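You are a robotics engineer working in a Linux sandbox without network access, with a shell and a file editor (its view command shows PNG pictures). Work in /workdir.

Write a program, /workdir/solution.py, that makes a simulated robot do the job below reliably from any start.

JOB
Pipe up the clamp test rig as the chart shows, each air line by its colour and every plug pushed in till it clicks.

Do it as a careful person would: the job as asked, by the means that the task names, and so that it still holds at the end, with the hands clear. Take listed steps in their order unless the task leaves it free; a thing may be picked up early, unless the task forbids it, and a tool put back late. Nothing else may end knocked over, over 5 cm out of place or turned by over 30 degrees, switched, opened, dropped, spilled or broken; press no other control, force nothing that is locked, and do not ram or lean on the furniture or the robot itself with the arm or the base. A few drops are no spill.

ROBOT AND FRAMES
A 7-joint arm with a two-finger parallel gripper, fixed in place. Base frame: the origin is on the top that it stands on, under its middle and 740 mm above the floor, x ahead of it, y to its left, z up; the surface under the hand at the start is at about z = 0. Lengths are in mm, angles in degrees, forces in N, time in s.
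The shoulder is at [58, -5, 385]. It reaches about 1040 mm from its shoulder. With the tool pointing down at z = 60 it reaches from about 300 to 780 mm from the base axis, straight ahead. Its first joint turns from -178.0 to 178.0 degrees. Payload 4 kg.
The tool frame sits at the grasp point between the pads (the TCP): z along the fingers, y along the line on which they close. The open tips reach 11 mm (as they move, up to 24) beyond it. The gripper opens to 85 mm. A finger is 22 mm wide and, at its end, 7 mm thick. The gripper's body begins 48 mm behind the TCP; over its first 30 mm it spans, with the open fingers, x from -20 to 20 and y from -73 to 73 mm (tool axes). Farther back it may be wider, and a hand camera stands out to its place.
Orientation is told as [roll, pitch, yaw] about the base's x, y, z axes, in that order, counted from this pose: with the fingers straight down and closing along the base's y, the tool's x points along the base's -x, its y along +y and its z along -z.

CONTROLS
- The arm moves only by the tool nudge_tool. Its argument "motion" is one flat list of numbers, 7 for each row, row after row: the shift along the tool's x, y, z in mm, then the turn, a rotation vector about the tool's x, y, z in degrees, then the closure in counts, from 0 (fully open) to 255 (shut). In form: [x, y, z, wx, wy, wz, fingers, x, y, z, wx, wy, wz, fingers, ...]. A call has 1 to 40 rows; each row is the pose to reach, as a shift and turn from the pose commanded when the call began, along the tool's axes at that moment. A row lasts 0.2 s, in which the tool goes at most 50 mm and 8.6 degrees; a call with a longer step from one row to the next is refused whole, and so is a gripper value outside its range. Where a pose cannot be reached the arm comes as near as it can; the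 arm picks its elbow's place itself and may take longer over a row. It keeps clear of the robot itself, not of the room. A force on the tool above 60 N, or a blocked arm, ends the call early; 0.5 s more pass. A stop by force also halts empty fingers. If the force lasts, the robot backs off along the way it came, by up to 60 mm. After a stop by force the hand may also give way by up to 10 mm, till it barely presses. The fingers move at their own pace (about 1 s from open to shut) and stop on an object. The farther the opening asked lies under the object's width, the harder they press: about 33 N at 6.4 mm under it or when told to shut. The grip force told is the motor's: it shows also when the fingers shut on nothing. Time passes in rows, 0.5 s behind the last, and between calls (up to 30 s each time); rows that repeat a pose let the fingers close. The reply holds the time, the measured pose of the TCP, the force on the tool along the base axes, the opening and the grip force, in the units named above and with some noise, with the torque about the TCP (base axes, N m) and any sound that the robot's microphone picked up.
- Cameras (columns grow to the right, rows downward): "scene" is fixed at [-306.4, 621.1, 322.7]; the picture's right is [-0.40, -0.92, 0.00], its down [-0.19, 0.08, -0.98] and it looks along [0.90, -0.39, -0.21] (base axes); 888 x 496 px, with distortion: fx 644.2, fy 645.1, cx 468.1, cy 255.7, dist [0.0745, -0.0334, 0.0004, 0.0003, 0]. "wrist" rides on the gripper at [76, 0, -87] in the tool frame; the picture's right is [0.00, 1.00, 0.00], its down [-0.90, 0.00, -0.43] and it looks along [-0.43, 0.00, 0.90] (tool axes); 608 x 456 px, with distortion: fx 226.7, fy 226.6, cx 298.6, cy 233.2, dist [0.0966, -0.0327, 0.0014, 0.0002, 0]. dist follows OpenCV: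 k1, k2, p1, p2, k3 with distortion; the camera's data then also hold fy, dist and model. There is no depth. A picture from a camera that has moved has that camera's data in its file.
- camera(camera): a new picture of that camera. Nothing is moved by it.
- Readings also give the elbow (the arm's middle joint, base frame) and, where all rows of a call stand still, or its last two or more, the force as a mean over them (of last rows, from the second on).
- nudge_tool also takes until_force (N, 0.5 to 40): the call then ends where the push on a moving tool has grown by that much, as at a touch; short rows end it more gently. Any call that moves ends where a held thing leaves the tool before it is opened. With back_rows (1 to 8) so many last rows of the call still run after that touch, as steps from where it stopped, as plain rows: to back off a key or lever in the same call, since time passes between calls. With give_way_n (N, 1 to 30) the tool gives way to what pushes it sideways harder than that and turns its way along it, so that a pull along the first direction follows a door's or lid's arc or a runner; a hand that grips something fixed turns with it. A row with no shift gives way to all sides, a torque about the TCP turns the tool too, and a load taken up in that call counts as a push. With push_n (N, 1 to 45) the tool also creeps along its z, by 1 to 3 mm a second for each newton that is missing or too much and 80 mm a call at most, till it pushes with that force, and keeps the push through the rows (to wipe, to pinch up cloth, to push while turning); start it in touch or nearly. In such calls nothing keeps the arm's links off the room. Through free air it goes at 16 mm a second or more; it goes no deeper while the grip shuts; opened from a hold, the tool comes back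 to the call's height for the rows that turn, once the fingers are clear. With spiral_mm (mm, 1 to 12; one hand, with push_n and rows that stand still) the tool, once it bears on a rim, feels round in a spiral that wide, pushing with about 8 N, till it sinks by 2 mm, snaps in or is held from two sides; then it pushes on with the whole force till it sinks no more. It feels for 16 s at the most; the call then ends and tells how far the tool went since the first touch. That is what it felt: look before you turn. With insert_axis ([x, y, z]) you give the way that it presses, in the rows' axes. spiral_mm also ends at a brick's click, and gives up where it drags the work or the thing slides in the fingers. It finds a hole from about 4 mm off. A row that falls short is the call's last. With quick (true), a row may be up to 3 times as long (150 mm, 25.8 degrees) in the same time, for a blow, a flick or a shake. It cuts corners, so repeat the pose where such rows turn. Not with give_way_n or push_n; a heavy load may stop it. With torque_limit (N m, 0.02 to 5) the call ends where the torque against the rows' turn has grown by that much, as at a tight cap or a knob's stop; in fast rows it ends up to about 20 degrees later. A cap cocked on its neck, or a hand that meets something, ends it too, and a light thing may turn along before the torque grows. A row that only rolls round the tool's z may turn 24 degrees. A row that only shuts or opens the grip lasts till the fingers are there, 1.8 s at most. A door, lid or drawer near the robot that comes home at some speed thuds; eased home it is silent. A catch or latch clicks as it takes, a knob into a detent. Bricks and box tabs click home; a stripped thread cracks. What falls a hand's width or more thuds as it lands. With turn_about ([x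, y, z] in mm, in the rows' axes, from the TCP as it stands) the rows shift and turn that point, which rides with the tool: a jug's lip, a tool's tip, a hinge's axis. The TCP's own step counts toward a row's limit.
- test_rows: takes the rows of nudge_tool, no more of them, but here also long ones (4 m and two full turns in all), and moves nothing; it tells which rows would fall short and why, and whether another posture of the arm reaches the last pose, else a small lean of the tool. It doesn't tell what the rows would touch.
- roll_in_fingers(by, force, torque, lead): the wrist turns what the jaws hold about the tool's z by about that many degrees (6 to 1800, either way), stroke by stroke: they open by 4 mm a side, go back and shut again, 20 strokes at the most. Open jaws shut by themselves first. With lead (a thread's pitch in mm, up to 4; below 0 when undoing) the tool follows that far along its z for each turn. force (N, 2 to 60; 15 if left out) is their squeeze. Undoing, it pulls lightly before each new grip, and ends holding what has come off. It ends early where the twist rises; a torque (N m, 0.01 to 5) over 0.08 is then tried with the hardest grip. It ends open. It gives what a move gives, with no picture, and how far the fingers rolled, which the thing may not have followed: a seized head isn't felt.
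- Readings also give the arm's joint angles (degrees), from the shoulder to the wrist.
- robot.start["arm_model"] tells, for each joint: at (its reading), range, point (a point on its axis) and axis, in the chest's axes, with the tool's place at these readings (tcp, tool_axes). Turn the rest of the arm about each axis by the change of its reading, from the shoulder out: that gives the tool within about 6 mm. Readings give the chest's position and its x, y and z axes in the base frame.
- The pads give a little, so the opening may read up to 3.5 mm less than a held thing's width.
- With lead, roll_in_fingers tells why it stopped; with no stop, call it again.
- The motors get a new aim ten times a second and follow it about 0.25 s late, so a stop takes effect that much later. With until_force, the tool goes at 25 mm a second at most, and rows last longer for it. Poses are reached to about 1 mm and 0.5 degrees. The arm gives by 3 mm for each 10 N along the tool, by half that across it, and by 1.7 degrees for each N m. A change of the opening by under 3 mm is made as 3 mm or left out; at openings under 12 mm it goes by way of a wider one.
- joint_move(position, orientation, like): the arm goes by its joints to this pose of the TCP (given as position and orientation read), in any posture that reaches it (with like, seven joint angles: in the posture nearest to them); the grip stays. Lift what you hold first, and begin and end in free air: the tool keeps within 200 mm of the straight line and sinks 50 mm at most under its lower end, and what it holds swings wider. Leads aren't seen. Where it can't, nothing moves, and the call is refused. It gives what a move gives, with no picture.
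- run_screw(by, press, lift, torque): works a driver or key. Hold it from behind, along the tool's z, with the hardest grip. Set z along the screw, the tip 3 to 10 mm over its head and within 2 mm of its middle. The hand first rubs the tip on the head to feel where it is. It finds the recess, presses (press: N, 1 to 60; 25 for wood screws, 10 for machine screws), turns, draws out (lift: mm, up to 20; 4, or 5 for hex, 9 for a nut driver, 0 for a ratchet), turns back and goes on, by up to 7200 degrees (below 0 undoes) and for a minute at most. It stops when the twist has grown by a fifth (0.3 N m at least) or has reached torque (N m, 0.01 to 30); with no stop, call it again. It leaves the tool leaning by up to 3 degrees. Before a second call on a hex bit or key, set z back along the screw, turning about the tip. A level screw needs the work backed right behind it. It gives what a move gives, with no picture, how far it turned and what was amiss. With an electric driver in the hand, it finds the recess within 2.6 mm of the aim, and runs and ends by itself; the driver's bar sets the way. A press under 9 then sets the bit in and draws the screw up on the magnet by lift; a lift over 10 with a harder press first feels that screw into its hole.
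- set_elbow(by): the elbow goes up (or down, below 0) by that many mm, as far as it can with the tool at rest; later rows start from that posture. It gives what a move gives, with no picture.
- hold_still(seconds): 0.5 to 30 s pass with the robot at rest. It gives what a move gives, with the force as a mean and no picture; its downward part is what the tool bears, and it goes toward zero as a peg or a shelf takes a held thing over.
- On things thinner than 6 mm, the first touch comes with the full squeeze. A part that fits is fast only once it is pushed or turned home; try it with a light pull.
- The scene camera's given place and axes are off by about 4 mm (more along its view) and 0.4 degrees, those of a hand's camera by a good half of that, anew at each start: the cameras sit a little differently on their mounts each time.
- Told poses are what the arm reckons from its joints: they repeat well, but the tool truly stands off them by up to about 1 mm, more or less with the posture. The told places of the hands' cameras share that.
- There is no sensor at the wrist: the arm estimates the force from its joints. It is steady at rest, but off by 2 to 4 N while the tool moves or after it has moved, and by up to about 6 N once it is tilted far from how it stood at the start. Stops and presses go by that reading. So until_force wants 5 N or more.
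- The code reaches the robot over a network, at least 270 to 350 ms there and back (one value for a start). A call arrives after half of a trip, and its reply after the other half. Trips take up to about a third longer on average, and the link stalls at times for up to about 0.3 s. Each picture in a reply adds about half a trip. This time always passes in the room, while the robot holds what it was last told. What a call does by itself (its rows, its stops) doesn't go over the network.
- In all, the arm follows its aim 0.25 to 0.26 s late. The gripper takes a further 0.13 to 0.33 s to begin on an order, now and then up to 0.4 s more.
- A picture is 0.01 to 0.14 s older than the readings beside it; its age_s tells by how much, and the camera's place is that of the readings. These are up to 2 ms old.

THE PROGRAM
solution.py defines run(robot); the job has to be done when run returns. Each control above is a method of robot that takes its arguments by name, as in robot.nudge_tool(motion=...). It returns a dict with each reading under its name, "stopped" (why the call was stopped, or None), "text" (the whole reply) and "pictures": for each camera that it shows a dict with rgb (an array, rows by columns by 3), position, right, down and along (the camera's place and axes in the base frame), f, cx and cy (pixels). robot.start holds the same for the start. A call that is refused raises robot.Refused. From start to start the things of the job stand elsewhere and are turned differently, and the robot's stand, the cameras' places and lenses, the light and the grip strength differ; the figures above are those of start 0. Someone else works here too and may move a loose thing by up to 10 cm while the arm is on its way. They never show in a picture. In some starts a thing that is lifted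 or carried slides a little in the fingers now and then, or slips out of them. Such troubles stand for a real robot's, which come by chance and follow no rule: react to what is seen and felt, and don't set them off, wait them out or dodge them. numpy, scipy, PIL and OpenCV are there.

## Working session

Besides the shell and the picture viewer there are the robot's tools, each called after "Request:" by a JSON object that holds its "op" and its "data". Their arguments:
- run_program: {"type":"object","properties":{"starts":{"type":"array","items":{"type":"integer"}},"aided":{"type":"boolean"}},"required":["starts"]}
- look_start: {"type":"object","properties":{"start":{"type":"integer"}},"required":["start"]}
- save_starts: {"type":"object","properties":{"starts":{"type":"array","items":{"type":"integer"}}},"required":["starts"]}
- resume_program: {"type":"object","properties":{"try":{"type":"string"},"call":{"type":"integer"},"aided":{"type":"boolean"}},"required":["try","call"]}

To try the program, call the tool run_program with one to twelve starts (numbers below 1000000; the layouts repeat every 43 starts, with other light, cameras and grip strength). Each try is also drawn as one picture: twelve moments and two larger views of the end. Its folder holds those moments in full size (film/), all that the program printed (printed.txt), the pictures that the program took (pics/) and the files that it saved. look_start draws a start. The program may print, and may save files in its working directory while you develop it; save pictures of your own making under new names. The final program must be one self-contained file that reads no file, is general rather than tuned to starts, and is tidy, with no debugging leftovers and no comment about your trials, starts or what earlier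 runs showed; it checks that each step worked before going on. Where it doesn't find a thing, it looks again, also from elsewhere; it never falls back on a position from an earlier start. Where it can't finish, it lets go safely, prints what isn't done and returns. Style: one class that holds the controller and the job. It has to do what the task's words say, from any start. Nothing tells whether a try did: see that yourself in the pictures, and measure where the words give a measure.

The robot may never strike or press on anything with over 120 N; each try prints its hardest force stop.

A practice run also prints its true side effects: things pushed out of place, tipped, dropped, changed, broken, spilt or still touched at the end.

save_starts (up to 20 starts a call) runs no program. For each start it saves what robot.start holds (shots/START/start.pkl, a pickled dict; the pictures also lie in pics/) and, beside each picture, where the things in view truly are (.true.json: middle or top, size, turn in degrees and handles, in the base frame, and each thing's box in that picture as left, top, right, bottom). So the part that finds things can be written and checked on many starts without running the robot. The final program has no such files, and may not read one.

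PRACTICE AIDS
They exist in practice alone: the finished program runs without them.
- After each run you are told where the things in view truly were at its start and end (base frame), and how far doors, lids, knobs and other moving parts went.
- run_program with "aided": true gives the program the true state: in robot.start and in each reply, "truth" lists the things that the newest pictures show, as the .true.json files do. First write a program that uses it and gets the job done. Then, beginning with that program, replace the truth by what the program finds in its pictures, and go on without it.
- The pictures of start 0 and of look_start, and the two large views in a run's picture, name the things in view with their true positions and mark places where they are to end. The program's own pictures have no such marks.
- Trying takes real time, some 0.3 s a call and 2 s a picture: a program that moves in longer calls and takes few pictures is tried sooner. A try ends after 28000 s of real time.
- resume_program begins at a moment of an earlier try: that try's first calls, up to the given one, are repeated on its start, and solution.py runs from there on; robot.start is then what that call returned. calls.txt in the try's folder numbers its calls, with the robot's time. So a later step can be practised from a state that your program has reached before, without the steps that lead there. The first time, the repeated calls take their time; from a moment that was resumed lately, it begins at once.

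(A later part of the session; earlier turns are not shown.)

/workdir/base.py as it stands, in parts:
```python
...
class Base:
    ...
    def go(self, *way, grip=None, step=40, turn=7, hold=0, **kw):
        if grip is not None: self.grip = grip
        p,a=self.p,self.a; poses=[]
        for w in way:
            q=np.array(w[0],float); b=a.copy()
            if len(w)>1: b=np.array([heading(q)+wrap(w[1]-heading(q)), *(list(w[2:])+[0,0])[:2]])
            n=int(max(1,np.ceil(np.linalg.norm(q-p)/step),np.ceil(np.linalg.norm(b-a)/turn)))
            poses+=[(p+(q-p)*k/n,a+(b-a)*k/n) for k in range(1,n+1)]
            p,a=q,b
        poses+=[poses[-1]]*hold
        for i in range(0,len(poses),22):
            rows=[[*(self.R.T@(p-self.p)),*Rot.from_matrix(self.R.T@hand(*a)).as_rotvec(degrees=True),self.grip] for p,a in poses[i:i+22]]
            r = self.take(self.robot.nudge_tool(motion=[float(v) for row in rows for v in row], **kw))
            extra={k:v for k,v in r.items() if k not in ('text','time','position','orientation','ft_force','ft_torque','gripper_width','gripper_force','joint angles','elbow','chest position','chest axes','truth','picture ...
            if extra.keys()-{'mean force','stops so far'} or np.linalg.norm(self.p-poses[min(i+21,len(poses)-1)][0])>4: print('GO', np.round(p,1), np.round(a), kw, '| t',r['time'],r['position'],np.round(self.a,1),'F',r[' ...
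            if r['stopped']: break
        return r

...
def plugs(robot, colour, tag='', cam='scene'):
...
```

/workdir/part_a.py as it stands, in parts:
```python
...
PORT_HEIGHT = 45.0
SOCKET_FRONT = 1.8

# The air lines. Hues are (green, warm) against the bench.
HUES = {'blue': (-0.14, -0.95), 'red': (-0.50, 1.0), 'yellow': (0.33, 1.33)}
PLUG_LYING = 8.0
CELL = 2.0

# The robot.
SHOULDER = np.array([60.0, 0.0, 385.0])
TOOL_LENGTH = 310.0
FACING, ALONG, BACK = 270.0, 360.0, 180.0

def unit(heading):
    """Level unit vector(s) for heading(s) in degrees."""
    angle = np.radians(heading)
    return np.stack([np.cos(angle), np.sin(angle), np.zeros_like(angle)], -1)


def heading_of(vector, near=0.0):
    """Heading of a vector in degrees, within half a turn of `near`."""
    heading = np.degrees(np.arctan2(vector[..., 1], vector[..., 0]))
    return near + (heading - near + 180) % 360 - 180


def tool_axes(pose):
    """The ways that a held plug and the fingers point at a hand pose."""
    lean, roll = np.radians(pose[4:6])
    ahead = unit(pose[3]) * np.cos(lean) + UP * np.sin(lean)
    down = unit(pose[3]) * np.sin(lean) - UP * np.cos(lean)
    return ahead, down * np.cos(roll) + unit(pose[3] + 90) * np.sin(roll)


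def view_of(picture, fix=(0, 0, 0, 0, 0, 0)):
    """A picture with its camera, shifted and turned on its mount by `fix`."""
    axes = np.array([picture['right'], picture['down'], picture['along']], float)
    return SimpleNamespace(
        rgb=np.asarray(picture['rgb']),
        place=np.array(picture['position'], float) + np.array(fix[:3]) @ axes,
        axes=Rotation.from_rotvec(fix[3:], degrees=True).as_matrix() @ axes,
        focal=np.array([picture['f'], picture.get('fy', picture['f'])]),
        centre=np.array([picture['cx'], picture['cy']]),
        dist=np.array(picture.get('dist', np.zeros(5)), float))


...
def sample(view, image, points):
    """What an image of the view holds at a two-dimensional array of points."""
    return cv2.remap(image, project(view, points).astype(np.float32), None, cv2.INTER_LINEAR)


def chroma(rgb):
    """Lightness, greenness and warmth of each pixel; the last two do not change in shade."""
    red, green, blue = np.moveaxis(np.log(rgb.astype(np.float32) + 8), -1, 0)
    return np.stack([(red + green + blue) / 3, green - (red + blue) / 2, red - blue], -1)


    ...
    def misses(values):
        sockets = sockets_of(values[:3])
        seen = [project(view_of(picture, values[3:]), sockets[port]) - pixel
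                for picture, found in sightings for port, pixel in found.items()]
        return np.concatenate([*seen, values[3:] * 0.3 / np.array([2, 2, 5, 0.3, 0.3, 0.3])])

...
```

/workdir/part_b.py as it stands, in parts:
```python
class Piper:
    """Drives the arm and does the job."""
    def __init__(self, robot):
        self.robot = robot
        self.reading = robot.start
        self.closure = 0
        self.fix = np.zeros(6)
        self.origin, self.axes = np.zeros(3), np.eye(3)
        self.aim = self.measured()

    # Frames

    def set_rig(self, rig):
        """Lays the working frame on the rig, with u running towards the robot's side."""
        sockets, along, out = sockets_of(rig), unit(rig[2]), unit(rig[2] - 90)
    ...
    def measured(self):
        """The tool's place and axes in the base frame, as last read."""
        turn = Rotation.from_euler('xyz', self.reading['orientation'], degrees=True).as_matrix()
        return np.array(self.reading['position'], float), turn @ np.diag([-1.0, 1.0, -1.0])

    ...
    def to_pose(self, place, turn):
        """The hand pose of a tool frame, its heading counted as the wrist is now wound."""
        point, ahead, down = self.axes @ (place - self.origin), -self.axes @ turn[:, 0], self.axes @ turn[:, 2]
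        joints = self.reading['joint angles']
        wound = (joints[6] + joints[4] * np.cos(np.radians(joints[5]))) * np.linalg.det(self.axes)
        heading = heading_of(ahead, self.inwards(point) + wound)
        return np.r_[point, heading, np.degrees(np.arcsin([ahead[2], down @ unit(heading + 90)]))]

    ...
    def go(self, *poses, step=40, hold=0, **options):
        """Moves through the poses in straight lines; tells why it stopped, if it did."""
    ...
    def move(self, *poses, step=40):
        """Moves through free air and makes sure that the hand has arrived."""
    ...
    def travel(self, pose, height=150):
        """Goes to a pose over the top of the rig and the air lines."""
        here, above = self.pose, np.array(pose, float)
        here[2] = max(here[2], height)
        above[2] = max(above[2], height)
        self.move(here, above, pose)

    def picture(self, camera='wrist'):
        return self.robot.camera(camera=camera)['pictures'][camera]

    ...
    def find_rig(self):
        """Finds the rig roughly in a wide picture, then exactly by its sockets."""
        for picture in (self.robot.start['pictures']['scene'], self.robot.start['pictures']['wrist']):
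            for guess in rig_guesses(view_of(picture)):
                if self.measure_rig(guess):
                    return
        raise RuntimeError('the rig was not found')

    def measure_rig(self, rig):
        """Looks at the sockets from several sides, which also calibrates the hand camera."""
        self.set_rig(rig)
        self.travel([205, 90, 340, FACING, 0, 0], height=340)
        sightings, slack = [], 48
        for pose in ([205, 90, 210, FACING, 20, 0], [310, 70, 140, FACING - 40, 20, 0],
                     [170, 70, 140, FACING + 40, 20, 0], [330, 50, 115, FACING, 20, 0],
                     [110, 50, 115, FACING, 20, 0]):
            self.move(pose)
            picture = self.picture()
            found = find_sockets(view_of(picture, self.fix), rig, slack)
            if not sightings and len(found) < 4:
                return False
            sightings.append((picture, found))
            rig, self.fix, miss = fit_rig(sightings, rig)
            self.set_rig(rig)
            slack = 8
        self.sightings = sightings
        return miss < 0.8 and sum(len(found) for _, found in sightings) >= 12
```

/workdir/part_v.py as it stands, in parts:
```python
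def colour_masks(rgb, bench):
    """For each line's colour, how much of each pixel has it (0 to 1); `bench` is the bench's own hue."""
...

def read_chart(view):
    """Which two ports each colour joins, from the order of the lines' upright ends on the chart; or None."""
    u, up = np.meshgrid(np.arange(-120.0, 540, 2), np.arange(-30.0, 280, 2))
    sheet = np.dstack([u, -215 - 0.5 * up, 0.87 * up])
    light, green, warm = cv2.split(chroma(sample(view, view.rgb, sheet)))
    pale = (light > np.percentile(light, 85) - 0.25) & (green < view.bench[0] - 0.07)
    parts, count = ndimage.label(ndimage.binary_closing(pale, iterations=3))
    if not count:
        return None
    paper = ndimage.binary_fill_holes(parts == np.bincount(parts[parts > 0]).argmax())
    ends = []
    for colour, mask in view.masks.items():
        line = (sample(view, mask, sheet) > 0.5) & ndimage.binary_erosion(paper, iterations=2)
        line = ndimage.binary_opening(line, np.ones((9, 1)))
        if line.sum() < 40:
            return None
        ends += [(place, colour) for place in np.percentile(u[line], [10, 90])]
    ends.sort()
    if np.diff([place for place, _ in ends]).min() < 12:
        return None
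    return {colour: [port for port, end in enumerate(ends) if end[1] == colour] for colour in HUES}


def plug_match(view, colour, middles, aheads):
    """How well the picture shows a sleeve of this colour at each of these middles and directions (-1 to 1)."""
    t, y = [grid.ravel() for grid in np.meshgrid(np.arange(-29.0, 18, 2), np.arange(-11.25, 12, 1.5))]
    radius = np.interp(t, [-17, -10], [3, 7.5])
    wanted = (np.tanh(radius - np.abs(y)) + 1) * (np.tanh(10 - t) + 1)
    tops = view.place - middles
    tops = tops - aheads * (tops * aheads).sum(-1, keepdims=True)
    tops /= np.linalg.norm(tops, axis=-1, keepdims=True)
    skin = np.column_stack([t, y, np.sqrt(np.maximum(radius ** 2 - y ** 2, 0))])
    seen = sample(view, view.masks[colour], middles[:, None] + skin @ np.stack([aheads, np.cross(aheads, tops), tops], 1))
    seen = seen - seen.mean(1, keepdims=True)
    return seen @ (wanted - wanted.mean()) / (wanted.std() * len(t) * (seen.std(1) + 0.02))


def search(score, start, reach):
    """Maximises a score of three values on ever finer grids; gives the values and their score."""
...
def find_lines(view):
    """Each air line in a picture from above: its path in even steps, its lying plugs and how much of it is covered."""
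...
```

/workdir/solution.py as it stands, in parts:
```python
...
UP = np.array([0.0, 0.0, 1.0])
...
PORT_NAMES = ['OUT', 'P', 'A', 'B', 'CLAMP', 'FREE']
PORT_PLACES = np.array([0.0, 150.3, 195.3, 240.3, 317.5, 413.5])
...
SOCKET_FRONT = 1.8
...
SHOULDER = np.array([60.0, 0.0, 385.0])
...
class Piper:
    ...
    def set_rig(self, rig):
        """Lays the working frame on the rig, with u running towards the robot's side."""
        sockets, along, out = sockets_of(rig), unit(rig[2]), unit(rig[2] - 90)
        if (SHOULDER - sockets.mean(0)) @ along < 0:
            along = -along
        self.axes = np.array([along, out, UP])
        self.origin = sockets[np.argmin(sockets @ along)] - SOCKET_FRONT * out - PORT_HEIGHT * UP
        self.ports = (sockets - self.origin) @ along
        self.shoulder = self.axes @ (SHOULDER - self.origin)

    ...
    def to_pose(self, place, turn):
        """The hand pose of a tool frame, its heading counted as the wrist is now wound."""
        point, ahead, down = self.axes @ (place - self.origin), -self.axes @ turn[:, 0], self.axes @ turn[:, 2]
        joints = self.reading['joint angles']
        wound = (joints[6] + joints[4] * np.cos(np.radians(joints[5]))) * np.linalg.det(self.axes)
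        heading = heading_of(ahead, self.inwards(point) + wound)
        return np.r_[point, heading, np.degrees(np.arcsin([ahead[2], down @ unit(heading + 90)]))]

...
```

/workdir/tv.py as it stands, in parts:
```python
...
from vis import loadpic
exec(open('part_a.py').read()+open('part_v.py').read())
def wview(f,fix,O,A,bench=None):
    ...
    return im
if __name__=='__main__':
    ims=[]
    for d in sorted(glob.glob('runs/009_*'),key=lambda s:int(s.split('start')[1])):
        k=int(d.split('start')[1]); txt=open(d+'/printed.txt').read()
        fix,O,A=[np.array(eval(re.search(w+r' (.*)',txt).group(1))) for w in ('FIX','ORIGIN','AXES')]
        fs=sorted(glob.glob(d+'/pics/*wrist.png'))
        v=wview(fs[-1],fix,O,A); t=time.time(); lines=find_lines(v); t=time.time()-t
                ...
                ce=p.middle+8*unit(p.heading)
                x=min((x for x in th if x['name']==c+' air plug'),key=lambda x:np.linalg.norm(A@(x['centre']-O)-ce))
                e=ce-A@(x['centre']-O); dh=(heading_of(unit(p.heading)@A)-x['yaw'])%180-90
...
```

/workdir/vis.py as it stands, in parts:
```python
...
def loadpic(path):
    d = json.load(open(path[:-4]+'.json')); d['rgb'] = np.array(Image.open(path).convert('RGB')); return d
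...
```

View /workdir/view/z.png

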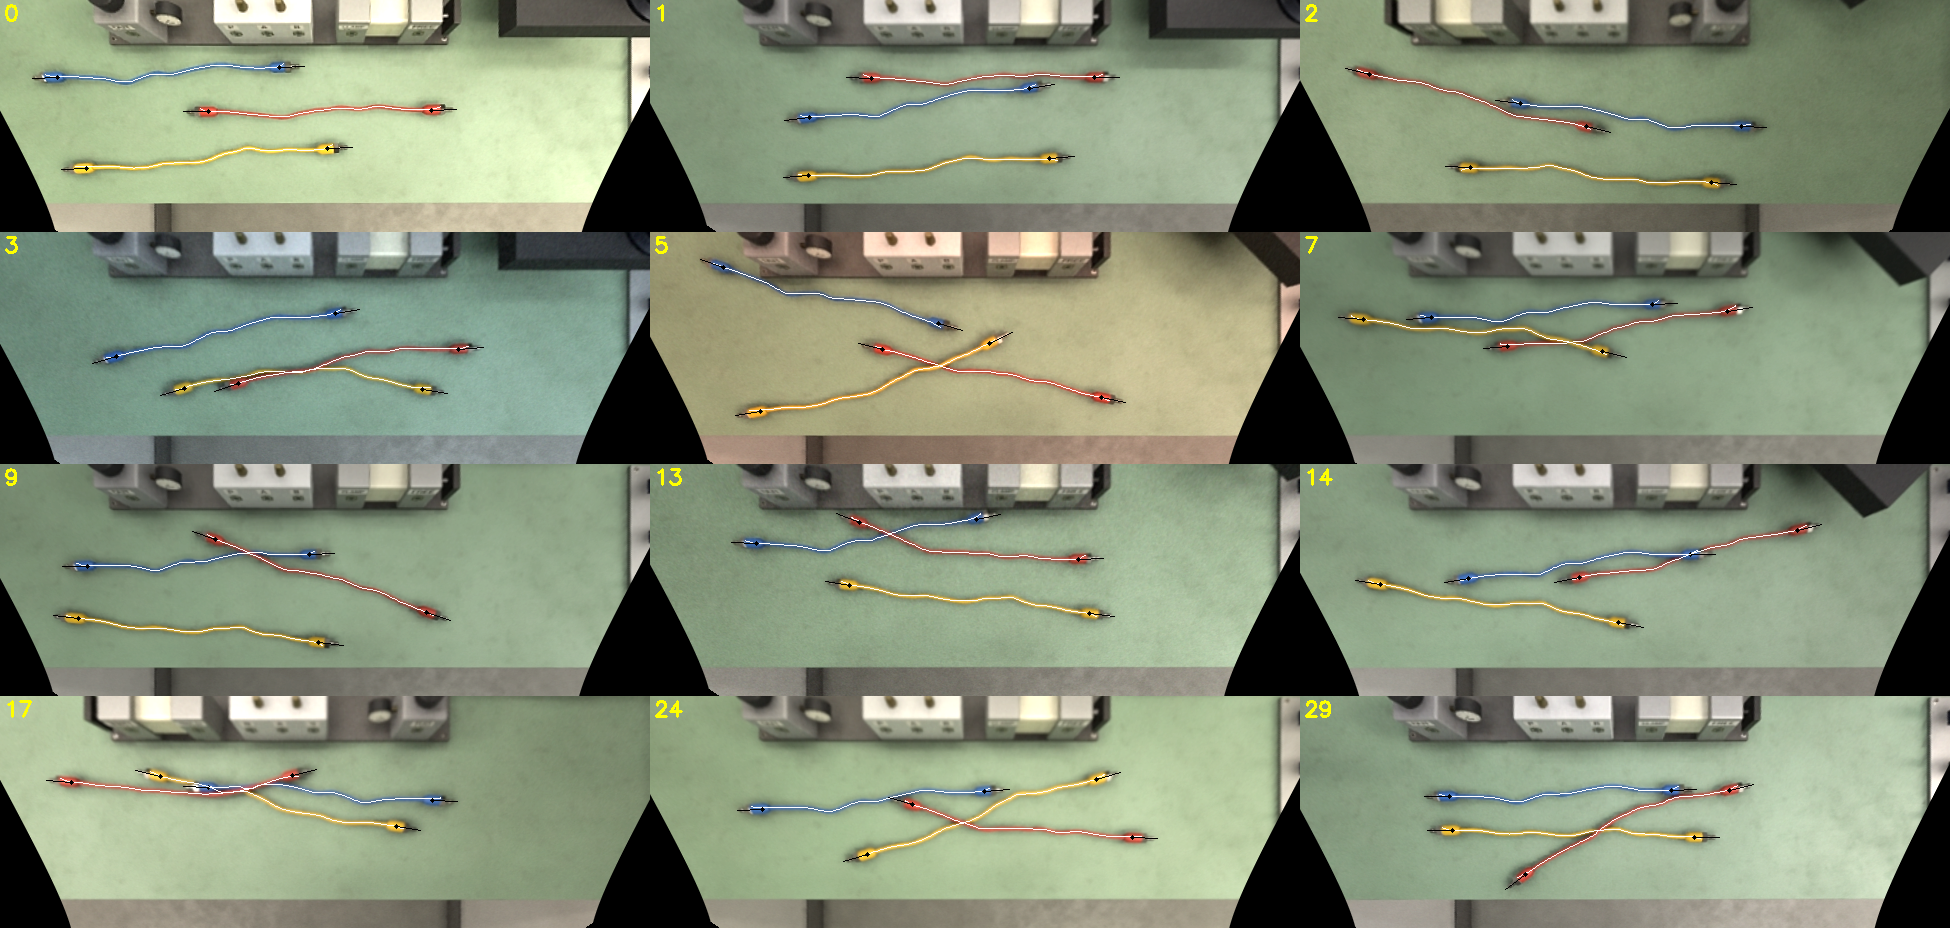

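```bash
cd /workdir && python - <<'EOF'
import re
a=open('part_a.py').read()
a=a.replace('''SOCKET_FRONT = 1.8
''','''SOCKET_FRONT = 1.8
RIG_BOXES = np.array([[[-64, -90, -50], [477, 1, 8]], [[-30, -60, 0], [77, 2, 80]], [[-20, -45, 0], [20, -6, 103]],
                      [[128, -60, 0], [445, 2, 80]], [[165, -30, 0], [225, -6, 96]]], float)
BENCH_EDGE = 255.0
''')
a=a.replace('''PLUG_LYING = 8.0
CELL = 2.0
''','''PLUG_LYING, HOSE_LYING = 8.0, 3.5
PLUG_TIP, PLUG_SEATED = 32.0, 18.0
CELL = 2.0
''')
a=a.replace('''TOOL_LENGTH = 310.0
''','''TOOL_LENGTH, FINGERTIPS = 310.0, 23.8
STAND_BOX = np.array([[[-95, -140, 0], [130, 220, 100]]], float)
MAST_HEADING = 124.0
HAND = np.array([(x * thick + back, y * wide, FINGERTIPS - above) for x in (-1, 0, 1) for y in (-1, 0, 1)
                 for above, wide, thick, back in [(0, 18, 11, 0), (30, 25, 14, 0), (50, 43, 18, 0), (64, 50, 19, 0),
                                                  (78, 57, 20, 0), (96, 64, 22, 0), (104, 25, 25, -80)]])
SHUT = 255
TILTS = [(lean, roll) for lean in (0, -12, 12, -22, 22) for roll in (0, -10, 10, -17, 17, -24, 24)]
ROLLS = [tilt for tilt in TILTS if not tilt[0]]
CARRY_HEIGHT = 62.0
''')
a=a.replace('''def view_of(''','''def hand_pose(point, heading, tilt, held=(0, 0)):
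    """The hand pose that brings a point, held so far ahead of and below the TCP, to `point`."""
    pose = np.r_[point, heading, tilt].astype(float)
    pose[:3] -= np.array(held[:2]) @ tool_axes(pose)
    return pose


def closure_for(opening):
    return round((85.3 - opening) / 0.337)


def box_gap(points, boxes):
    """The least distance between points and boxes; below zero inside."""
    return np.maximum(boxes[:, 0] - points[:, None], points[:, None] - boxes[:, 1]).max(-1).min()


def strip_gap(points, middle, heading, behind, ahead, half_width):
    """The least distance, seen from above, between points and a strip that runs along a heading."""
    along, across = ((points - middle) @ unit(np.array([heading, heading + 90])).T).T
    return np.max([-behind - along, along - ahead, np.abs(across) - half_width], 0).min(initial=100)


def view_of(''',1)
open('part_a.py','w').write(a)
EOF
cat > part_c.py <<'EOF'

    def look(self):
        """A picture from the hand, placed in the working frame and sorted by colour."""
        view = view_of(self.picture(), self.fix)
        view.place, view.axes = self.axes @ (view.place - self.origin), view.axes @ self.axes.T
        if self.bench is None:
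            u, n = np.meshgrid(np.arange(0.0, 420, 4), np.arange(20.0, 200, 4))
            self.bench = np.median(chroma(sample(view, view.rgb, np.dstack([u, n, 0 * u]))), axis=(0, 1))[1:]
        view.bench, view.masks = self.bench, colour_masks(view.rgb, self.bench)
        return view

    # What the arm can do

    def overreach(self, pose):
        """By how much a pose is beyond what the arm can do, or too near the mast on its stand."""
        wrist = pose[:3] - TOOL_LENGTH * tool_axes(pose)[1] - self.shoulder
        stretch = np.linalg.norm(wrist)
        excess = [275 - stretch, stretch - 705, abs(pose[3] - self.inwards(pose)) - 160,
                  3 * (heading_of(wrist @ self.axes) - (MAST_HEADING - 32))]
        return np.clip(excess, 0, None).sum()

    def crowding(self, pose):
        """By how much the hand comes too near the rig or the robot's stand at a pose."""
        ahead, down = tool_axes(pose)
        points = pose[:3] + HAND @ np.array([ahead, np.cross(ahead, down), down])
        on_rig = (points - [self.ports[0], 0, 0]) * [np.sign(self.ports[-1] - self.ports[0]), 1, 1]
        return max(0, 5 - box_gap(on_rig, RIG_BOXES)) + max(0, 10 - box_gap(self.origin + points @ self.axes, STAND_BOX))

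    def easiest(self, point, heading, held=(0, 0), tilts=TILTS):
        """The least tilted hand pose that can bring a held point there."""
        poses = [hand_pose(point, heading, tilt, held) for tilt in tilts]
        return min(poses, key=lambda pose: 10 * (self.overreach(pose) + self.crowding(pose)) + np.abs(pose[4:]).sum())

    # Taking hold

    def fingers(self, closure):
        """Opens or shuts the fingers with the hand at rest; gives the opening."""
        self.closure = closure
        self.go(self.to_pose(*self.aim), hold=1)
        return self.reading['gripper_width']

    def best_grip(self, lines, colour, end):
        """The best way to take hold of a line at or near the end that lies by this point."""
        line = lines[colour]
        side = np.argmin(np.linalg.norm(line.path[[0, -1]] - end, axis=1))
        path, plug = line.path[::-1] if side else line.path, line.plugs[side]
        others = bodies(lines, colour)
        holds = [(plug.middle, plug.heading, 0, opening) for opening in (28, 22)] if plug else []
        holds += [(np.r_[path[k, :2], HOSE_LYING], heading_of(path[k - 5] - path[k + 5]), k * CELL - 10, 15)
                  for k in range(22 if plug else 6, min(len(path) - 6, 110), 3) if path[k, 1] < BENCH_EDGE - 12]
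        grips = []
        for point, heading, behind, opening in holds:
            clear = strip_gap(others, point, heading, 11, 11, opening / 2 + 7) > 1.5
            if not clear and (behind or opening > 22):
                continue
            cost = (30 + 0.4 * behind if behind else 28 - opening) + 70 * (not clear)
            cost += 50 * sum(np.linalg.norm(point[:2] - miss[:2]) < 12 for miss in self.misses)
            for flipped in (0, 180):
                for tilt in TILTS if not behind else LEANS:
                    lean, roll = np.radians(np.abs(tilt))
                    depth = (point[2] - 0.8 - (opening / 2 + 7) * np.sin(roll) - 11 * np.sin(lean)) / np.cos(roll)
                    held = (0, FINGERTIPS - depth)
                    pose = hand_pose(point, heading_of(unit(heading + flipped), self.inwards(point)), tilt, held)
                    if self.overreach(pose) + self.crowding(pose) == 0:
                        square = not (behind or flipped or any(tilt)) and clear
                        grips.append(SimpleNamespace(
                            cost=cost + 2 * np.abs(tilt).sum() + flipped / 9, pose=pose, point=point, held=held,
                            opening=opening, behind=behind, flipped=flipped, end=path[0],
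                            square=square and strip_gap(others, point, heading, 25, PLUG_TIP, 5) > 0))
                        break
        if not grips:
            raise RuntimeError(f'there is no way to take hold of the {colour} line')
        return min(grips, key=lambda grip: grip.cost)

    def take(self, lines, colour, end):
        """Takes hold of a line by or near one end, after a close look at the place."""
        grip = self.best_grip(lines, colour, end)
        self.closure = closure_for(grip.opening)
        over = grip.point + 20 * unit(grip.pose[3])
        self.travel(self.easiest(np.r_[over[:2], 135], grip.pose[3]))
        close = find_lines(self.look())
        if colour not in close:
            raise RuntimeError(f'the {colour} line has moved')
        planned, grip = grip, self.best_grip(close, colour, grip.end)
        if np.linalg.norm(grip.end - planned.end) > 25:
            if np.linalg.norm(grip.point - planned.point) > 25 or not planned.behind:
                raise RuntimeError(f'the {colour} line has moved')
            grip.behind = planned.behind
        self.misses.append(grip.point)

        self.closure = closure_for(grip.opening)
        down = np.r_[tool_axes(grip.pose)[1], 0, 0, 0]
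        self.move(grip.pose - 105 * down, grip.pose - 22 * down)
        self.settle(grip.pose - 22 * down)
        self.go(grip.pose, step=5, until_force=10)
        short = self.pose[2] - grip.pose[2]
        if short > (8 if not grip.behind else 3):
            raise RuntimeError('the fingers came down on something')
        width = self.fingers(SHUT)
        if not (2 < width < 11 if grip.behind else 11 < width < 21):
            raise RuntimeError(f'the fingers did not close on the {colour} line')
        grip.square = grip.square and short < 3
        grip.held = (0, self.pose[2] - PLUG_LYING) if grip.square else grip.held

        here = self.pose
        if here[5] ** 2 > 25 and here[1] < 70:
            here[1:3] = 70, here[2] + 2
            self.move(here, step=15)
        self.move(here + [0, 0, CARRY_HEIGHT - PLUG_LYING, 0, 0, 0], step=15)
        if self.reading['gripper_width'] < width - 3:
            raise RuntimeError(f'the {colour} line slipped out')
        self.misses.pop()
        return grip

    def settle(self, pose):
        """Takes out what is left of the hand's error at a pose in free air."""
        miss = pose - self.pose
        if np.linalg.norm(miss[:3]) > 0.7:
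            self.go(self.to_pose(*self.aim) + np.r_[miss[:3], 0, 0, 0])

    def lay(self, grip, spot, heading):
        """Puts the held line down so that its plug lies at this spot."""
        point = spot - grip.behind * unit(heading)
        heading = heading_of(unit(heading + grip.flipped), self.inwards(point))
        pose = self.easiest(np.r_[point[:2], grip.point[2]], heading, grip.held)
        lean, roll = np.radians(np.abs(pose[4:]))
        pose[2] = FINGERTIPS * np.cos(lean) * np.cos(roll) + 20 * np.sin(roll) + 14 * np.sin(lean) + 2
        self.move(pose + [0, 0, CARRY_HEIGHT - PLUG_LYING, 0, 0, 0], pose + [0, 0, 16, 0, 0, 0], step=25)
        self.go(pose, step=5, until_force=10)
        self.let_go()

    def let_go(self):
        """Eases any load off the hand, opens the fingers a little and lifts them clear."""
        self.go(self.pose)
        self.fingers(min(self.closure, closure_for(27)))
        here = self.pose
        if here[2] < 135:
            self.go(here - (140 - here[2]) * np.r_[tool_axes(here)[1], 0, 0, 0], step=25)

    # Plugging in

    def in_hand(self, colour, held):
        """Where the held plug is in the fingers: ahead of and below the TCP, and its pitch."""
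        view, pose = self.look(), self.pose
        frame = np.array(tool_axes(pose))

        def score(trials):
            pitch = np.radians(trials[:, 2])
            aheads = np.column_stack([np.cos(pitch), -np.sin(pitch)]) @ frame
            return plug_match(view, colour, pose[:3] + trials[:, :2] @ frame, aheads)

        return search(score, [*held[:2], 0], [5, 5, 12])

    def plug_in(self, grip, colour, port, first):
        """Carries the held plug round to a port and pushes it in till it clicks."""
        u, held = self.ports[port], grip.held
        self.in_hand(colour, held)
        turns = [(-5, 78, -70), (-5, 58, -35)] if first else [(70, 100, 45), (15, 62, 15)]
        way = [self.easiest([u + du, n, CARRY_HEIGHT], FACING + turn, held, ROLLS) for du, n, turn in turns]
        tilt = self.easiest([u, PLUG_TIP, PORT_HEIGHT], FACING, held, ROLLS)[4:]

        def at(n, z=PORT_HEIGHT):
            return hand_pose([u, n, z], FACING, tilt, held)

        self.move(*way, at(PLUG_TIP + 16, CARRY_HEIGHT), at(PLUG_TIP + 10), step=20)
        self.in_hand(colour, held)
        self.move(at(PLUG_TIP + 6))
        self.settle(at(PLUG_TIP + 6))
        return self.push_home(at(PLUG_SEATED))

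    def push_home(self, seat):
        """Pushes the held plug towards the hand pose where it would be seated; tells whether it clicked."""
        inwards = np.array([0, -1.0, 0, 0, 0, 0])

        def clicked():
            return 'snap' in str(self.reading.get('heard'))

        aim = self.to_pose(*self.aim)
        aim[1] = seat[1]
        self.go(aim, step=3, until_force=9)
        if not clicked() and self.pose[1] - seat[1] > 9:
            self.go(self.pose - 2 * inwards)
            self.go(self.to_pose(*self.aim), hold=2, push_n=25, spiral_mm=6, insert_axis=[-1, 0, 0])
            self.aim = self.measured()
            aim = self.pose
            aim[1] = seat[1]
        if not clicked() and self.pose[1] - seat[1] < 9:
            self.go(aim + 20 * inwards, step=4, until_force=24)
        done = clicked()
        self.go(self.pose)
        if not done:
            self.go(self.pose - 10 * inwards, step=3)
            done = self.pose[1] - seat[1] < 4
            self.go(self.pose if done else seat - 35 * inwards, step=5)
        return done

    # The job

    def survey(self):
        """Finds the lines that are still to be plugged, from above the bench."""
        for pose in ([280, 90, 335, FACING, 0, 0], [380, 130, 335, FACING, 0, 0], [150, 130, 335, FACING, 0, 0]):
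            self.closure = closure_for(27)
            self.travel(self.easiest(pose[:3], pose[3]))
            lines = find_lines(self.look())
            if len(lines) == len(HUES):
                break
        for colour, line in lines.items():
            if all(line.plugs):
                self.lengths.setdefault(colour, np.linalg.norm(line.plugs[0].middle - line.plugs[1].middle))
            first = self.ports[self.piping[colour][0]]
            from_port = np.linalg.norm(line.path[[0, -1], :2] - [first, 0], axis=1)
            if np.argmin(from_port if self.clicked[colour] else line.path[[0, -1], 0]):
                line.path, line.plugs = line.path[::-1], line.plugs[::-1]
        return lines

    def clearest(self, lines, colour, spots):
        """Of (cost, spot, heading), the cheapest spot where a plug lies clear of the rest and within reach."""
        others = bodies(lines, colour)

        def total(item):
            cost, spot, heading = item
            pose = hand_pose(spot, heading_of(unit(heading), self.inwards(spot)), (0, 0), (0, 17))
            gap = strip_gap(others, spot, heading, 30, PLUG_TIP, 0)
            return cost + 8 * max(0, 36 - gap) + 10 * self.crowding(pose) + 3 * self.overreach(pose)

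        return min(spots, key=total)[1:]

    def draw_out(self, lines, colour, waiting):
        """Draws a loose line along the bench until its far plug lies just past its first port."""
        path = lines[colour].path
        u = self.ports[self.piping[colour][0]] + 15 + self.lengths.get(colour, 370)
        spots = [(0.3 * abs(n - path[len(path) // 2:, 1].mean())
                  + (max(0, 55 - abs(n - 145)) if waiting else 0.5 * abs(n - 110)),
                  np.array([u, n, PLUG_LYING]), ALONG) for n in range(80, 206, 5)]
        self.lay(self.take(lines, colour, path[-1]), *self.clearest(lines, colour, spots))

    def needs_drawing(self, lines, colour):
        path = lines[colour].path
        return not self.clicked[colour] and (path[0, 0] < self.ports[self.piping[colour][0]] - 25 or path[-1, 1] > 215)

    def step(self, colour, lines):
        """Does the next thing for a line: draws lines into place, frees a plug or plugs it in."""
        if colour not in lines:
            raise RuntimeError(f'the {colour} line was not found')
        drawn = [other for other in lines if self.needs_drawing(lines, other) and self.draws[other] < 1 + 2 * (other == colour)]
        if drawn and not self.clicked[colour]:
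            other = min(drawn, key=lambda other: lines[other].covered)
            self.draw_out(lines, other, other != colour)
            self.draws[other] += 1
            return

        first, path, length = not self.clicked[colour], lines[colour].path, self.lengths.get(colour, 370)
        port = self.piping[colour][self.clicked[colour]]
        grip = self.take(lines, colour, path[0 if first else -1])
        if grip.square and self.plug_in(grip, colour, port, first):
            self.clicked[colour] += 1
            self.let_go()
        elif first:
            spots = [(0.4 * abs(n - 100), np.array([path[-1, 0] - 10 - np.sqrt(length ** 2 - (n - path[-1, 1]) ** 2), n, PLUG_LYING]),
                      BACK + 5) for n in range(80, 216, 5)]
            self.lay(grip, *self.clearest(lines, colour, spots))
        else:
            start = np.array([self.ports[self.piping[colour][0]], 10, PLUG_LYING])
            spots = [(2 * abs(angle - 28) + abs(slack - 60) / 2, start + (length - slack) * unit(angle), ALONG + 2 * (angle - 30))
                     for angle in range(20, 42, 2) for slack in (40, 60, 80)]
            self.lay(grip, *self.clearest(lines, colour, spots))

    def find_piping(self):
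        """Reads off the chart which ports each line joins, the one farther from the robot first."""
        self.move([205, 90, 335, FACING, 0, 0])
        self.look()
        for pose in ([205, -20, 340, FACING, 35, 0], [260, 0, 320, FACING, 40, 0], [150, -40, 360, FACING, 30, 0]):
            self.move(pose)
            piping = read_chart(self.look())
            if piping:
                self.piping = {colour: sorted(ports, key=lambda port: self.ports[port]) for colour, ports in piping.items()}
                return
        raise RuntimeError('the chart could not be read')

    def work(self):
        self.find_rig()
        self.find_piping()
        for colour in sorted(self.piping, key=lambda colour: self.ports[self.piping[colour][0]]):
            for _ in range(14):
                if self.clicked[colour] == 2:
                    break
                try:
                    self.step(colour, self.survey())
                except RuntimeError as trouble:
                    print(f'Trying again: {trouble}.')
                    self.let_go()
        self.survey()
        print(self.clicked)


def run(robot):
    Piper(robot).work()
EOF
cat >> part_v.py <<'EOF'


def bodies(lines, but):
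    """The points that the lines of the other colours cover."""
    return np.vstack([line.body for colour, line in lines.items() if colour != but] + [np.zeros((0, 3))])
EOF
python - <<'EOF'
a=open('/workdir/part_a.py').read()
a=a.replace("CARRY_HEIGHT = 62.0","LEANS = [tilt for tilt in TILTS if not tilt[1]]\nCARRY_HEIGHT = 62.0")
a=a.replace("TILTS = [(lean, roll) for lean in (0, -12, 12, -22, 22) for roll in (0, -10, 10, -17, 17, -24, 24)]","TILTS = sorted(((lean, roll) for lean in (0, -12, 12, -22, 22) for roll in (0, -10, 10, -17, 17, -24, 24)),\n               key=lambda tilt: abs(tilt[0]) + 1.5 * abs(tilt[1]))")
open('/workdir/part_a.py','w').write(a)
b=open('/workdir/part_b.py').read()
b=b.replace('''        self.aim = self.measured()

    # Frames''','''        self.aim = self.measured()
        self.bench = None
        self.piping, self.lengths, self.misses = {}, {}, []
        self.clicked, self.draws = dict.fromkeys(HUES, 0), dict.fromkeys(HUES, 0)

    # Frames''').replace("        self.sightings = sightings\n","")
open('/workdir/part_b.py','w').write(b)
EOF
cat part_a.py part_v.py part_b.py part_c.py > core.py
cat > tc.py <<'EOF'
import glob,re,numpy as np,cv2
from PIL import Image
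from vis import loadpic
from core import *
def wview(f,fix,O,A,bench=None):
    v=view_of(loadpic(f),fix); v.place=A@(v.place-O); v.axes=v.axes@A.T
    if bench is None:
        u,n=np.meshgrid(np.arange(0.,420,4),np.arange(20.,200,4))
        bench=np.median(chroma(sample(v,v.rgb,np.dstack([u,n,0*u])))[...,1:].reshape(-1,2),0)
    v.bench=bench; v.masks=colour_masks(v.rgb,bench); return v
if __name__=='__main__':
    ims=[]
    for d in sorted(glob.glob('runs/009_*'),key=lambda s:int(s.split('start')[1])):
        k=int(d.split('start')[1]); txt=open(d+'/printed.txt').read()
        fix,O,A=[np.array(eval(re.search(w+r' (.*)',txt).group(1))) for w in ('FIX','ORIGIN','AXES')]
        fs=sorted(glob.glob(d+'/pics/*wrist.png'))
        v=wview(fs[-2],fix,O,A,wview(fs[-1],fix,O,A).bench)
        u, up = np.meshgrid(np.arange(-120.0, 540, 2), np.arange(-70.0, 300, 2))
        im=sample(v,v.rgb,np.dstack([u, -215 - 0.5 * up, 0.87 * up]))[::-1].copy()
        cv2.putText(im,str(k),(4,20),0,0.7,(255,255,0),2); ims.append(im); print(k,read_chart(v))
    Image.fromarray(np.vstack([np.hstack(ims[i:i+4]) for i in range(0,12,4)])).save('view/z.png')
EOF
python tc.py >/dev/null
```

```text
(no output)
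```

View /workdir/view/z.png

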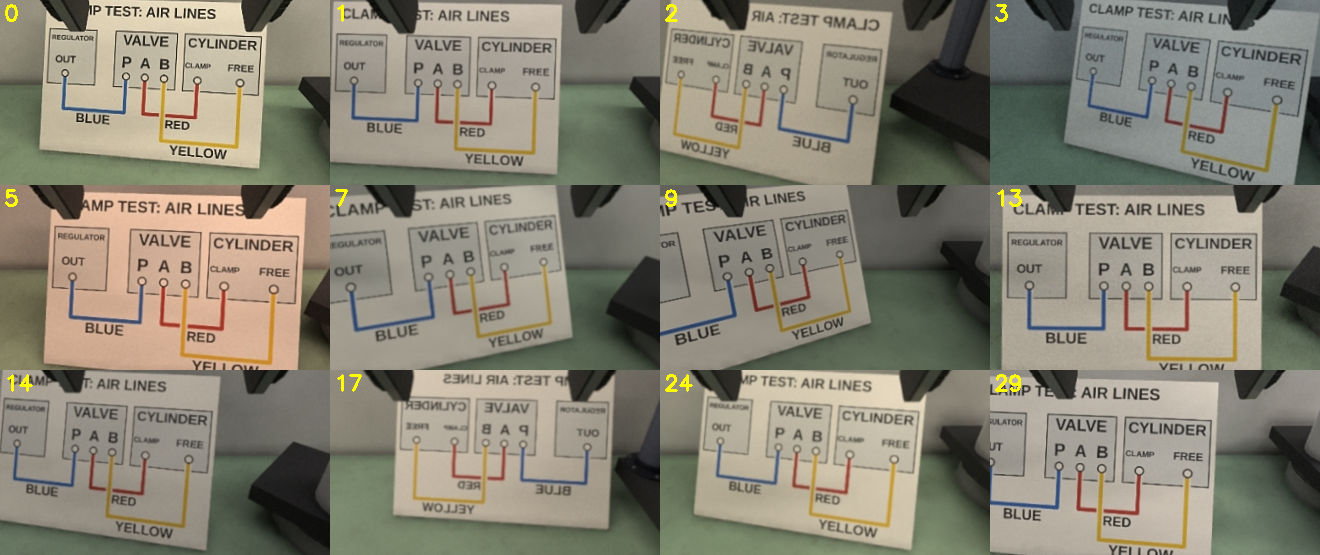

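```bash
cd /workdir && python - <<'EOF'
s=open('core.py').read()
i=s.index('def read_chart'); j=s.index('def plug_match')
s=s[:i]+'''def read_chart(view):
    """Which two ports each colour joins, from the order of the upright strokes on the chart; or None."""
    u, up = np.meshgrid(np.arange(-340.0, 700, CELL), np.arange(-70.0, 300, CELL))
    sheet = np.dstack([u, -215 - 0.5 * up, 0.87 * up])
    light, green, _ = cv2.split(chroma(sample(view, view.rgb, sheet)))
    layers = {colour: sample(view, mask, sheet) for colour, mask in view.masks.items()}
    paper = (light > np.percentile(light, 90) - 0.5) & (green < view.bench[0] - 0.07) & (sum(layers.values()) < 0.3)
    on_paper = np.roll(paper, 7, 1) & np.roll(paper, -7, 1)
    ends = []
    for colour, layer in layers.items():
        strokes = ndimage.binary_opening((layer > 0.5) & on_paper, np.ones((8, 1)))
        if strokes.sum() < 40:
            return None
        ends += [(place, colour) for place in np.percentile(u[strokes], [10, 90])]
    ends.sort()
    if np.diff([place for place, _ in ends]).min() < 20:
        return None
    return {colour: [port for port, end in enumerate(ends) if end[1] == colour] for colour in HUES}


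'''+s[j:]
s=s.replace('''        if (SHOULDER - sockets.mean(0)) @ along < 0:
            along = -along
        self.axes = np.array([along, out, UP])
        self.origin = sockets[np.argmin(sockets @ along)] - SOCKET_FRONT * out - PORT_HEIGHT * UP
        self.ports = (sockets - self.origin) @ along
''','''        self.names, self.boxes = PORT_NAMES, RIG_BOXES
        if (SHOULDER - sockets.mean(0)) @ along < 0:
            sockets, along, self.names = sockets[::-1], -along, PORT_NAMES[::-1]
            self.boxes = np.sort(RIG_BOXES * [-1, 1, 1] + [PORT_PLACES[-1], 0, 0], axis=1)
        self.axes = np.array([along, out, UP])
        self.origin = sockets[0] - SOCKET_FRONT * out - PORT_HEIGHT * UP
        self.ports = (sockets - self.origin) @ along
''')
s=s.replace('''        on_rig = (points - [self.ports[0], 0, 0]) * [np.sign(self.ports[-1] - self.ports[0]), 1, 1]
        return max(0, 5 - box_gap(on_rig, RIG_BOXES))''','''        return max(0, 5 - box_gap(points, self.boxes))''')
s=s.replace('''            piping = read_chart(self.look())
            if piping:
                self.piping = {colour: sorted(ports, key=lambda port: self.ports[port]) for colour, ports in piping.items()}
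''','''            self.piping = read_chart(self.look())
            if self.piping:
''').replace("key=lambda colour: self.ports[self.piping[colour][0]]):","key=self.piping.get):")
open('core.py','w').write(s)
EOF
rm part_*.py; python tc.py
cat > dev.py <<'EOF'


import traceback
LOG = open('log.txt', 'w')
def F(x, d=0): return '(' + ' '.join('%.*f' % (d, v) for v in np.ravel(x)) + ')'
class Dev(Piper):
    sheets = []; truth = None; mast = 999; tag = ''; worst = 0
    def log(self, *a): LOG.write('%4.0f ' % self.reading['time'] + ' '.join(str(x) for x in a) + '\n'); LOG.flush()
    def picture(self, camera='wrist'):
        r = self.robot.camera(camera=camera); self.truth = r.get('truth'); return r['pictures'][camera]
    def look(self):
        self.view = super().look(); self.count = getattr(self, 'count', 0) + 1
        return self.view
    def true_plugs(self, colour):
        out = []
        for x in self.truth or []:
            if x['name'] == colour + ' air plug':
                out.append((self.axes @ (np.array(x['centre']) - self.origin), heading_of(self.axes @ unit(x['yaw'] + 90.0)), x['tilt'], x))
        return out
    def go(self, *poses, **kw):
        st = super().go(*poses, **kw); r = self.reading
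        place, turn = self.measured(); w = place - 310 * turn[:, 2]; e = np.array(r['elbow'])
        pts = np.vstack([np.linspace(SHOULDER, e, 20), np.linspace(e, w, 20), np.linspace(w, place, 10)])
        m = np.linalg.norm(pts[:, :2] - [-55, 170], axis=1).min(); self.mast = min(self.mast, m)
        f = np.linalg.norm(r['ft_force'])
        if m < 95: self.log('   MAST', round(m), F(self.pose), F(r['joint angles']))
        if self.tag == 'push' or st or r.get('heard') or f > 9:
            self.log('   go', F(poses[-1], 1), {k: v for k, v in kw.items() if k in ('until_force', 'push_n')} or '', '->', F(self.pose, 1), 'F', F(self.axes @ r['ft_force']), 'w', r['gripper_width'], r.get('heard') or '', (st or '')[:70])
        return st
    def move(self, *poses, **kw):
        try: super().move(*poses, **kw)
        except RuntimeError as e:
            self.log('   MOVE FAILED', F(poses[-1]), '->', F(self.pose), F(self.reading['joint angles']), str(e)[:60]); raise
    def find_piping(self):
        super().find_piping()
        self.log('RIG', dict(fix=self.fix.tolist(), O=self.origin.tolist(), A=self.axes.tolist(), bench=self.bench.tolist()))
        self.log('PIPING', self.piping, 'shoulder', F(self.shoulder))
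    def survey(self):
        lines = super().survey()
        self.log('SURVEY#%d' % len(self.sheets), ' | '.join(c[0] + '%d ' % l.covered + ' '.join(F([*p.middle[:2], p.heading % 360]) if p else 'x' + F(e[:2]) for p, e in zip(l.plugs, l.path[[0, -1]])) for c, l in lines.items()))
        sc = 2.0; u, n = np.meshgrid(np.arange(-200., 760, sc), np.arange(-60., 310, sc))
        im = sample(self.view, self.view.rgb, np.dstack([u, n, 0 * u + 5])); im = np.clip(im * (150 / np.median(im[..., 1])), 0, 255).astype(np.uint8)
        P = lambda p: (int(round((p[0] + 200) / sc)), int(round((p[1] + 60) / sc)))
        for c, l in lines.items():
            for p, e in zip(l.plugs, l.path[[0, -1]]):
                if p: cv2.circle(im, P(p.middle), 1, (0, 0, 0), -1)
                else: cv2.circle(im, P(e), 5, (255, 0, 255), 1)
        cv2.putText(im, '%d t%d' % (len(self.sheets), self.reading['time']), (3, 178), 0, 0.5, (255, 255, 0), 1)
        self.sheets.append(im); ims = self.sheets + [im * 0] * (-len(self.sheets) % 4)
        cv2.imwrite('sheet.png', np.vstack([np.hstack(ims[i:i + 4]) for i in range(0, len(ims), 4)])[..., ::-1])
        return lines
    def take(self, lines, colour, end):
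        g = super().take(lines, colour, end)
        self.log(' take', colour, F(g.pose), 'behind %.0f open %d flip %d' % (g.behind, g.opening, g.flipped), 'square' if g.square else 'ROUGH', 'held', F(g.held, 1), 'w', self.reading['gripper_width'], 'J', F(self.reading['joint angles']))
        return g
    def lay(self, grip, spot, heading):
        self.log(' lay', F(spot[:2]), heading); super().lay(grip, spot, heading)
    def in_hand(self, colour, held):
        r = super().in_hand(colour, held); pose = self.pose; ahead, down = tool_axes(pose); t = ''
        near = sorted(self.true_plugs(colour), key=lambda x: np.linalg.norm(x[0] - pose[:3]))
        if near:
            d = near[0][0] - pose[:3]; t = 'true %s tilt %s dh %.0f' % (F([d @ ahead - 8, d @ down, d @ np.cross(ahead, down)], 1), near[0][2], (near[0][1] - pose[3] + 90) % 180 - 90)
        self.log('  in_hand', F(r[0], 1), '%.2f' % r[1], t, 'w', self.reading['gripper_width']); return r
    def push_home(self, seat):
        self.tag = 'push'
        try: r = super().push_home(seat)
        finally: self.tag = ''
        self.log(' PUSH', r); return r
    def step(self, colour, lines):
        try: super().step(colour, lines)
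        except RuntimeError as e: self.log(' TROUBLE', e); raise

def run(robot):
    p = Dev(robot)
    try: p.work()
    except Exception:
        p.log('CRASH', traceback.format_exc()); print('CRASH')
    p.log('END', p.clicked, 'mast %.0f' % p.mast, p.reading.get('stops so far'))
    p.picture()
    for c in HUES: p.log('TRUE', c, [(F(x[0], 1), round(float(x[1])), x[2]) for x in p.true_plugs(c)])
EOF
cat core.py dev.py > solution.py; python -m pyflakes core.py 2>/dev/null; python -c "import core"
```

```text
0 {'blue': [0, 1], 'red': [2, 4], 'yellow': [3, 5]}
1 {'blue': [0, 1], 'red': [2, 4], 'yellow': [3, 5]}
2 {'blue': [4, 5], 'red': [1, 3], 'yellow': [0, 2]}
3 {'blue': [0, 1], 'red': [2, 4], 'yellow': [3, 5]}
5 {'blue': [0, 1], 'red': [2, 4], 'yellow': [3, 5]}
7 {'blue': [0, 1], 'red': [2, 4], 'yellow': [3, 5]}
9 {'blue': [0, 1], 'red': [2, 4], 'yellow': [3, 5]}
13 {'blue': [0, 1], 'red': [2, 4], 'yellow': [3, 5]}
14 {'blue': [0, 1], 'red': [2, 4], 'yellow': [3, 5]}
17 {'blue': [4, 5], 'red': [1, 3], 'yellow': [0, 2]}
24 {'blue': [0, 1], 'red': [2, 4], 'yellow': [3, 5]}
29 {'blue': [0, 1], 'red': [2, 4], 'yellow': [3, 5]}
```

Request:
{"op": "run_program", "data": {"starts": [0,2,7,13], "aided": true}}

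```text
start 0: the program ran to its end; ended at 420 s after 231 calls; force stops 0; side effects: none; picture: runs/010_start0/film.png
truly, at the start (base frame, mm): blue air line middle [608.0, 245.0, 4.0]; blue air plug middle [795.0, 253.0, 8.0], turned -88.0 degrees; blue air plug middle [421.0, 237.0, 8.0], turned -88.0 degrees; red air line middle [365.0, 306.0, 4.0]; red air plug middle [552.0, 308.0, 8.0], turned -90.0 degrees; red air plug middle [178.0, 305.0, 8.0], turned -90.0 degrees; yellow air line middle [546.0, 382.0, 4.0]; yellow air plug middle [748.0, 398.0, 8.0], turned -86.0 degrees; yellow air plug middle [345.0, 366.0, 8.0], turned -86.0 degrees; piping chart middle [454.0, -87.0, 133.0], turned 174.0 degrees
truly, at the end (base frame, mm): blue air line middle [568.0, 305.0, 33.0]; blue air plug middle [635.0, 210.0, 45.0], turned -179.0 degrees; blue air plug middle [485.0, 210.0, 45.0], turned 0.0 degrees; red air line middle [384.0, 309.0, 31.0]; red air plug middle [440.0, 215.0, 44.0], turned -177.0 degrees; red air plug middle [318.0, 210.0, 45.0], turned -1.0 degrees; yellow air line middle [315.0, 311.0, 34.0]; yellow air plug middle [395.0, 210.0, 45.0], turned 179.0 degrees; yellow air plug middle [222.0, 210.0, 45.0], turned 2.0 degrees
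Trying again: stopped in row 4: the held thing left the tool; the commanded pose is now the measured one.
Trying again: the fingers came down on something.
{'blue': 2, 'red': 2, 'yellow': 2}

start 2: the program ran to its end; ended at 349 s after 190 calls; force stops 0; side effects: none; picture: runs/010_start2/film.png
truly, at the start (base frame, mm): blue air line middle [428.0, -18.0, 4.0]; blue air plug middle [307.0, -161.0, 8.0], turned 139.0 degrees; blue air plug middle [544.0, 129.0, 8.0], turned 144.0 degrees; red air line middle [583.0, 173.0, 4.0]; red air plug middle [485.0, 14.0, 8.0], turned 148.0 degrees; red air plug middle [680.0, 333.0, 8.0], turned 149.0 degrees; yellow air line middle [539.0, -38.0, 4.0]; yellow air plug middle [405.0, -190.0, 8.0], turned 138.0 degrees; yellow air plug middle [673.0, 113.0, 8.0], turned 138.0 degrees; piping chart middle [297.0, 382.0, 133.0], turned 59.0 degrees
truly, at the end (base frame, mm): blue air line middle [380.0, -51.0, 33.0]; blue air plug middle [265.0, -32.0, 45.0], turned 45.0 degrees; blue air plug middle [371.0, 74.0, 45.0], turned -133.0 degrees; red air line middle [510.0, 76.0, 31.0]; red air plug middle [403.0, 106.0, 45.0], turned 46.0 degrees; red air plug middle [489.0, 192.0, 45.0], turned -136.0 degrees; yellow air line middle [564.0, 123.0, 35.0]; yellow air plug middle [435.0, 138.0, 45.0], turned 44.0 degrees; yellow air plug middle [557.0, 260.0, 45.0], turned -135.0 degrees
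{'blue': 2, 'red': 2, 'yellow': 2}

start 7: the program ran to its end; ended at 564 s after 312 calls; force stops 0; side effects: none; picture: runs/010_start7/film.png
truly, at the start (base frame, mm): blue air line middle [491.0, -130.0, 4.0]; blue air plug middle [631.0, -254.0, 8.0], turned -132.0 degrees; blue air plug middle [351.0, -6.0, 8.0], turned -132.0 degrees; red air line middle [425.0, -24.0, 4.0]; red air plug middle [576.0, -134.0, 8.0], turned -128.0 degrees; red air plug middle [273.0, 86.0, 8.0], turned -126.0 degrees; yellow air line middle [581.0, -173.0, 5.0]; yellow air plug middle [709.0, -330.0, 8.0], turned -140.0 degrees; yellow air plug middle [464.0, -9.0, 8.0], turned -155.0 degrees
truly, at the end (base frame, mm): blue air line middle [579.0, -147.0, 37.0]; blue air plug middle [562.0, -265.0, 45.0], turned -45.0 degrees; blue air plug middle [456.0, -159.0, 45.0], turned -45.0 degrees; red air line middle [454.0, -20.0, 32.0]; red air plug middle [424.0, -127.0, 45.0], turned 136.0 degrees; red air plug middle [338.0, -41.0, 45.0], turned -44.0 degrees; yellow air line middle [404.0, 35.0, 34.0]; yellow air plug middle [393.0, -95.0, 45.0], turned -47.0 degrees; yellow air plug middle [270.0, 27.0, 45.0], turned -45.0 degrees; piping chart middle [284.0, -356.0, 133.0], turned 148.0 degrees
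Trying again: the fingers came down on something.
Trying again: the fingers came down on something.
{'blue': 2, 'red': 2, 'yellow': 2}

start 13: the program ran to its end; ended at 467 s after 253 calls; force stops 0; side effects: none; picture: runs/010_start13/film.png
truly, at the start (base frame, mm): blue air line middle [583.0, -166.0, 4.0]; blue air plug middle [722.0, -290.0, 8.0], turned -136.0 degrees; blue air plug middle [431.0, -57.0, 8.0], turned -124.0 degrees; red air line middle [484.0, -38.0, 5.0]; red air plug middle [579.0, -197.0, 8.0], turned -161.0 degrees; red air plug middle [363.0, 104.0, 8.0], turned -133.0 degrees; yellow air line middle [537.0, 21.0, 4.0]; yellow air plug middle [662.0, -137.0, 8.0], turned -142.0 degrees; yellow air plug middle [412.0, 180.0, 8.0], turned -142.0 degrees
truly, at the end (base frame, mm): blue air line middle [733.0, -117.0, 15.0]; blue air plug middle [633.0, -265.0, 45.0], turned -44.0 degrees; blue air plug middle [790.0, 1.0, -96.0], turned -67.0 degrees; red air line middle [523.0, -18.0, 31.0]; red air plug middle [495.0, -127.0, 45.0], turned 135.0 degrees; red air plug middle [409.0, -41.0, 45.0], turned -43.0 degrees; yellow air line middle [478.0, 33.0, 31.0]; yellow air plug middle [463.0, -95.0, 45.0], turned 136.0 degrees; yellow air plug middle [341.0, 27.0, 45.0], turned -43.0 degrees; piping chart middle [352.0, -306.0, 133.0], turned 134.0 degrees
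Trying again: the blue line has moved.
Trying again: the blue line has moved.
Trying again: the blue line has moved.
Trying again: the blue line has moved.
Trying again: the blue line has moved.
Trying again: the blue line has moved.
Trying again: the blue line has moved.
Trying again: the blue line has moved.
Trying again: the blue line has moved.
Trying again: the fingers came down on something.
{'blue': 1, 'red': 2, 'yellow': 2}
```

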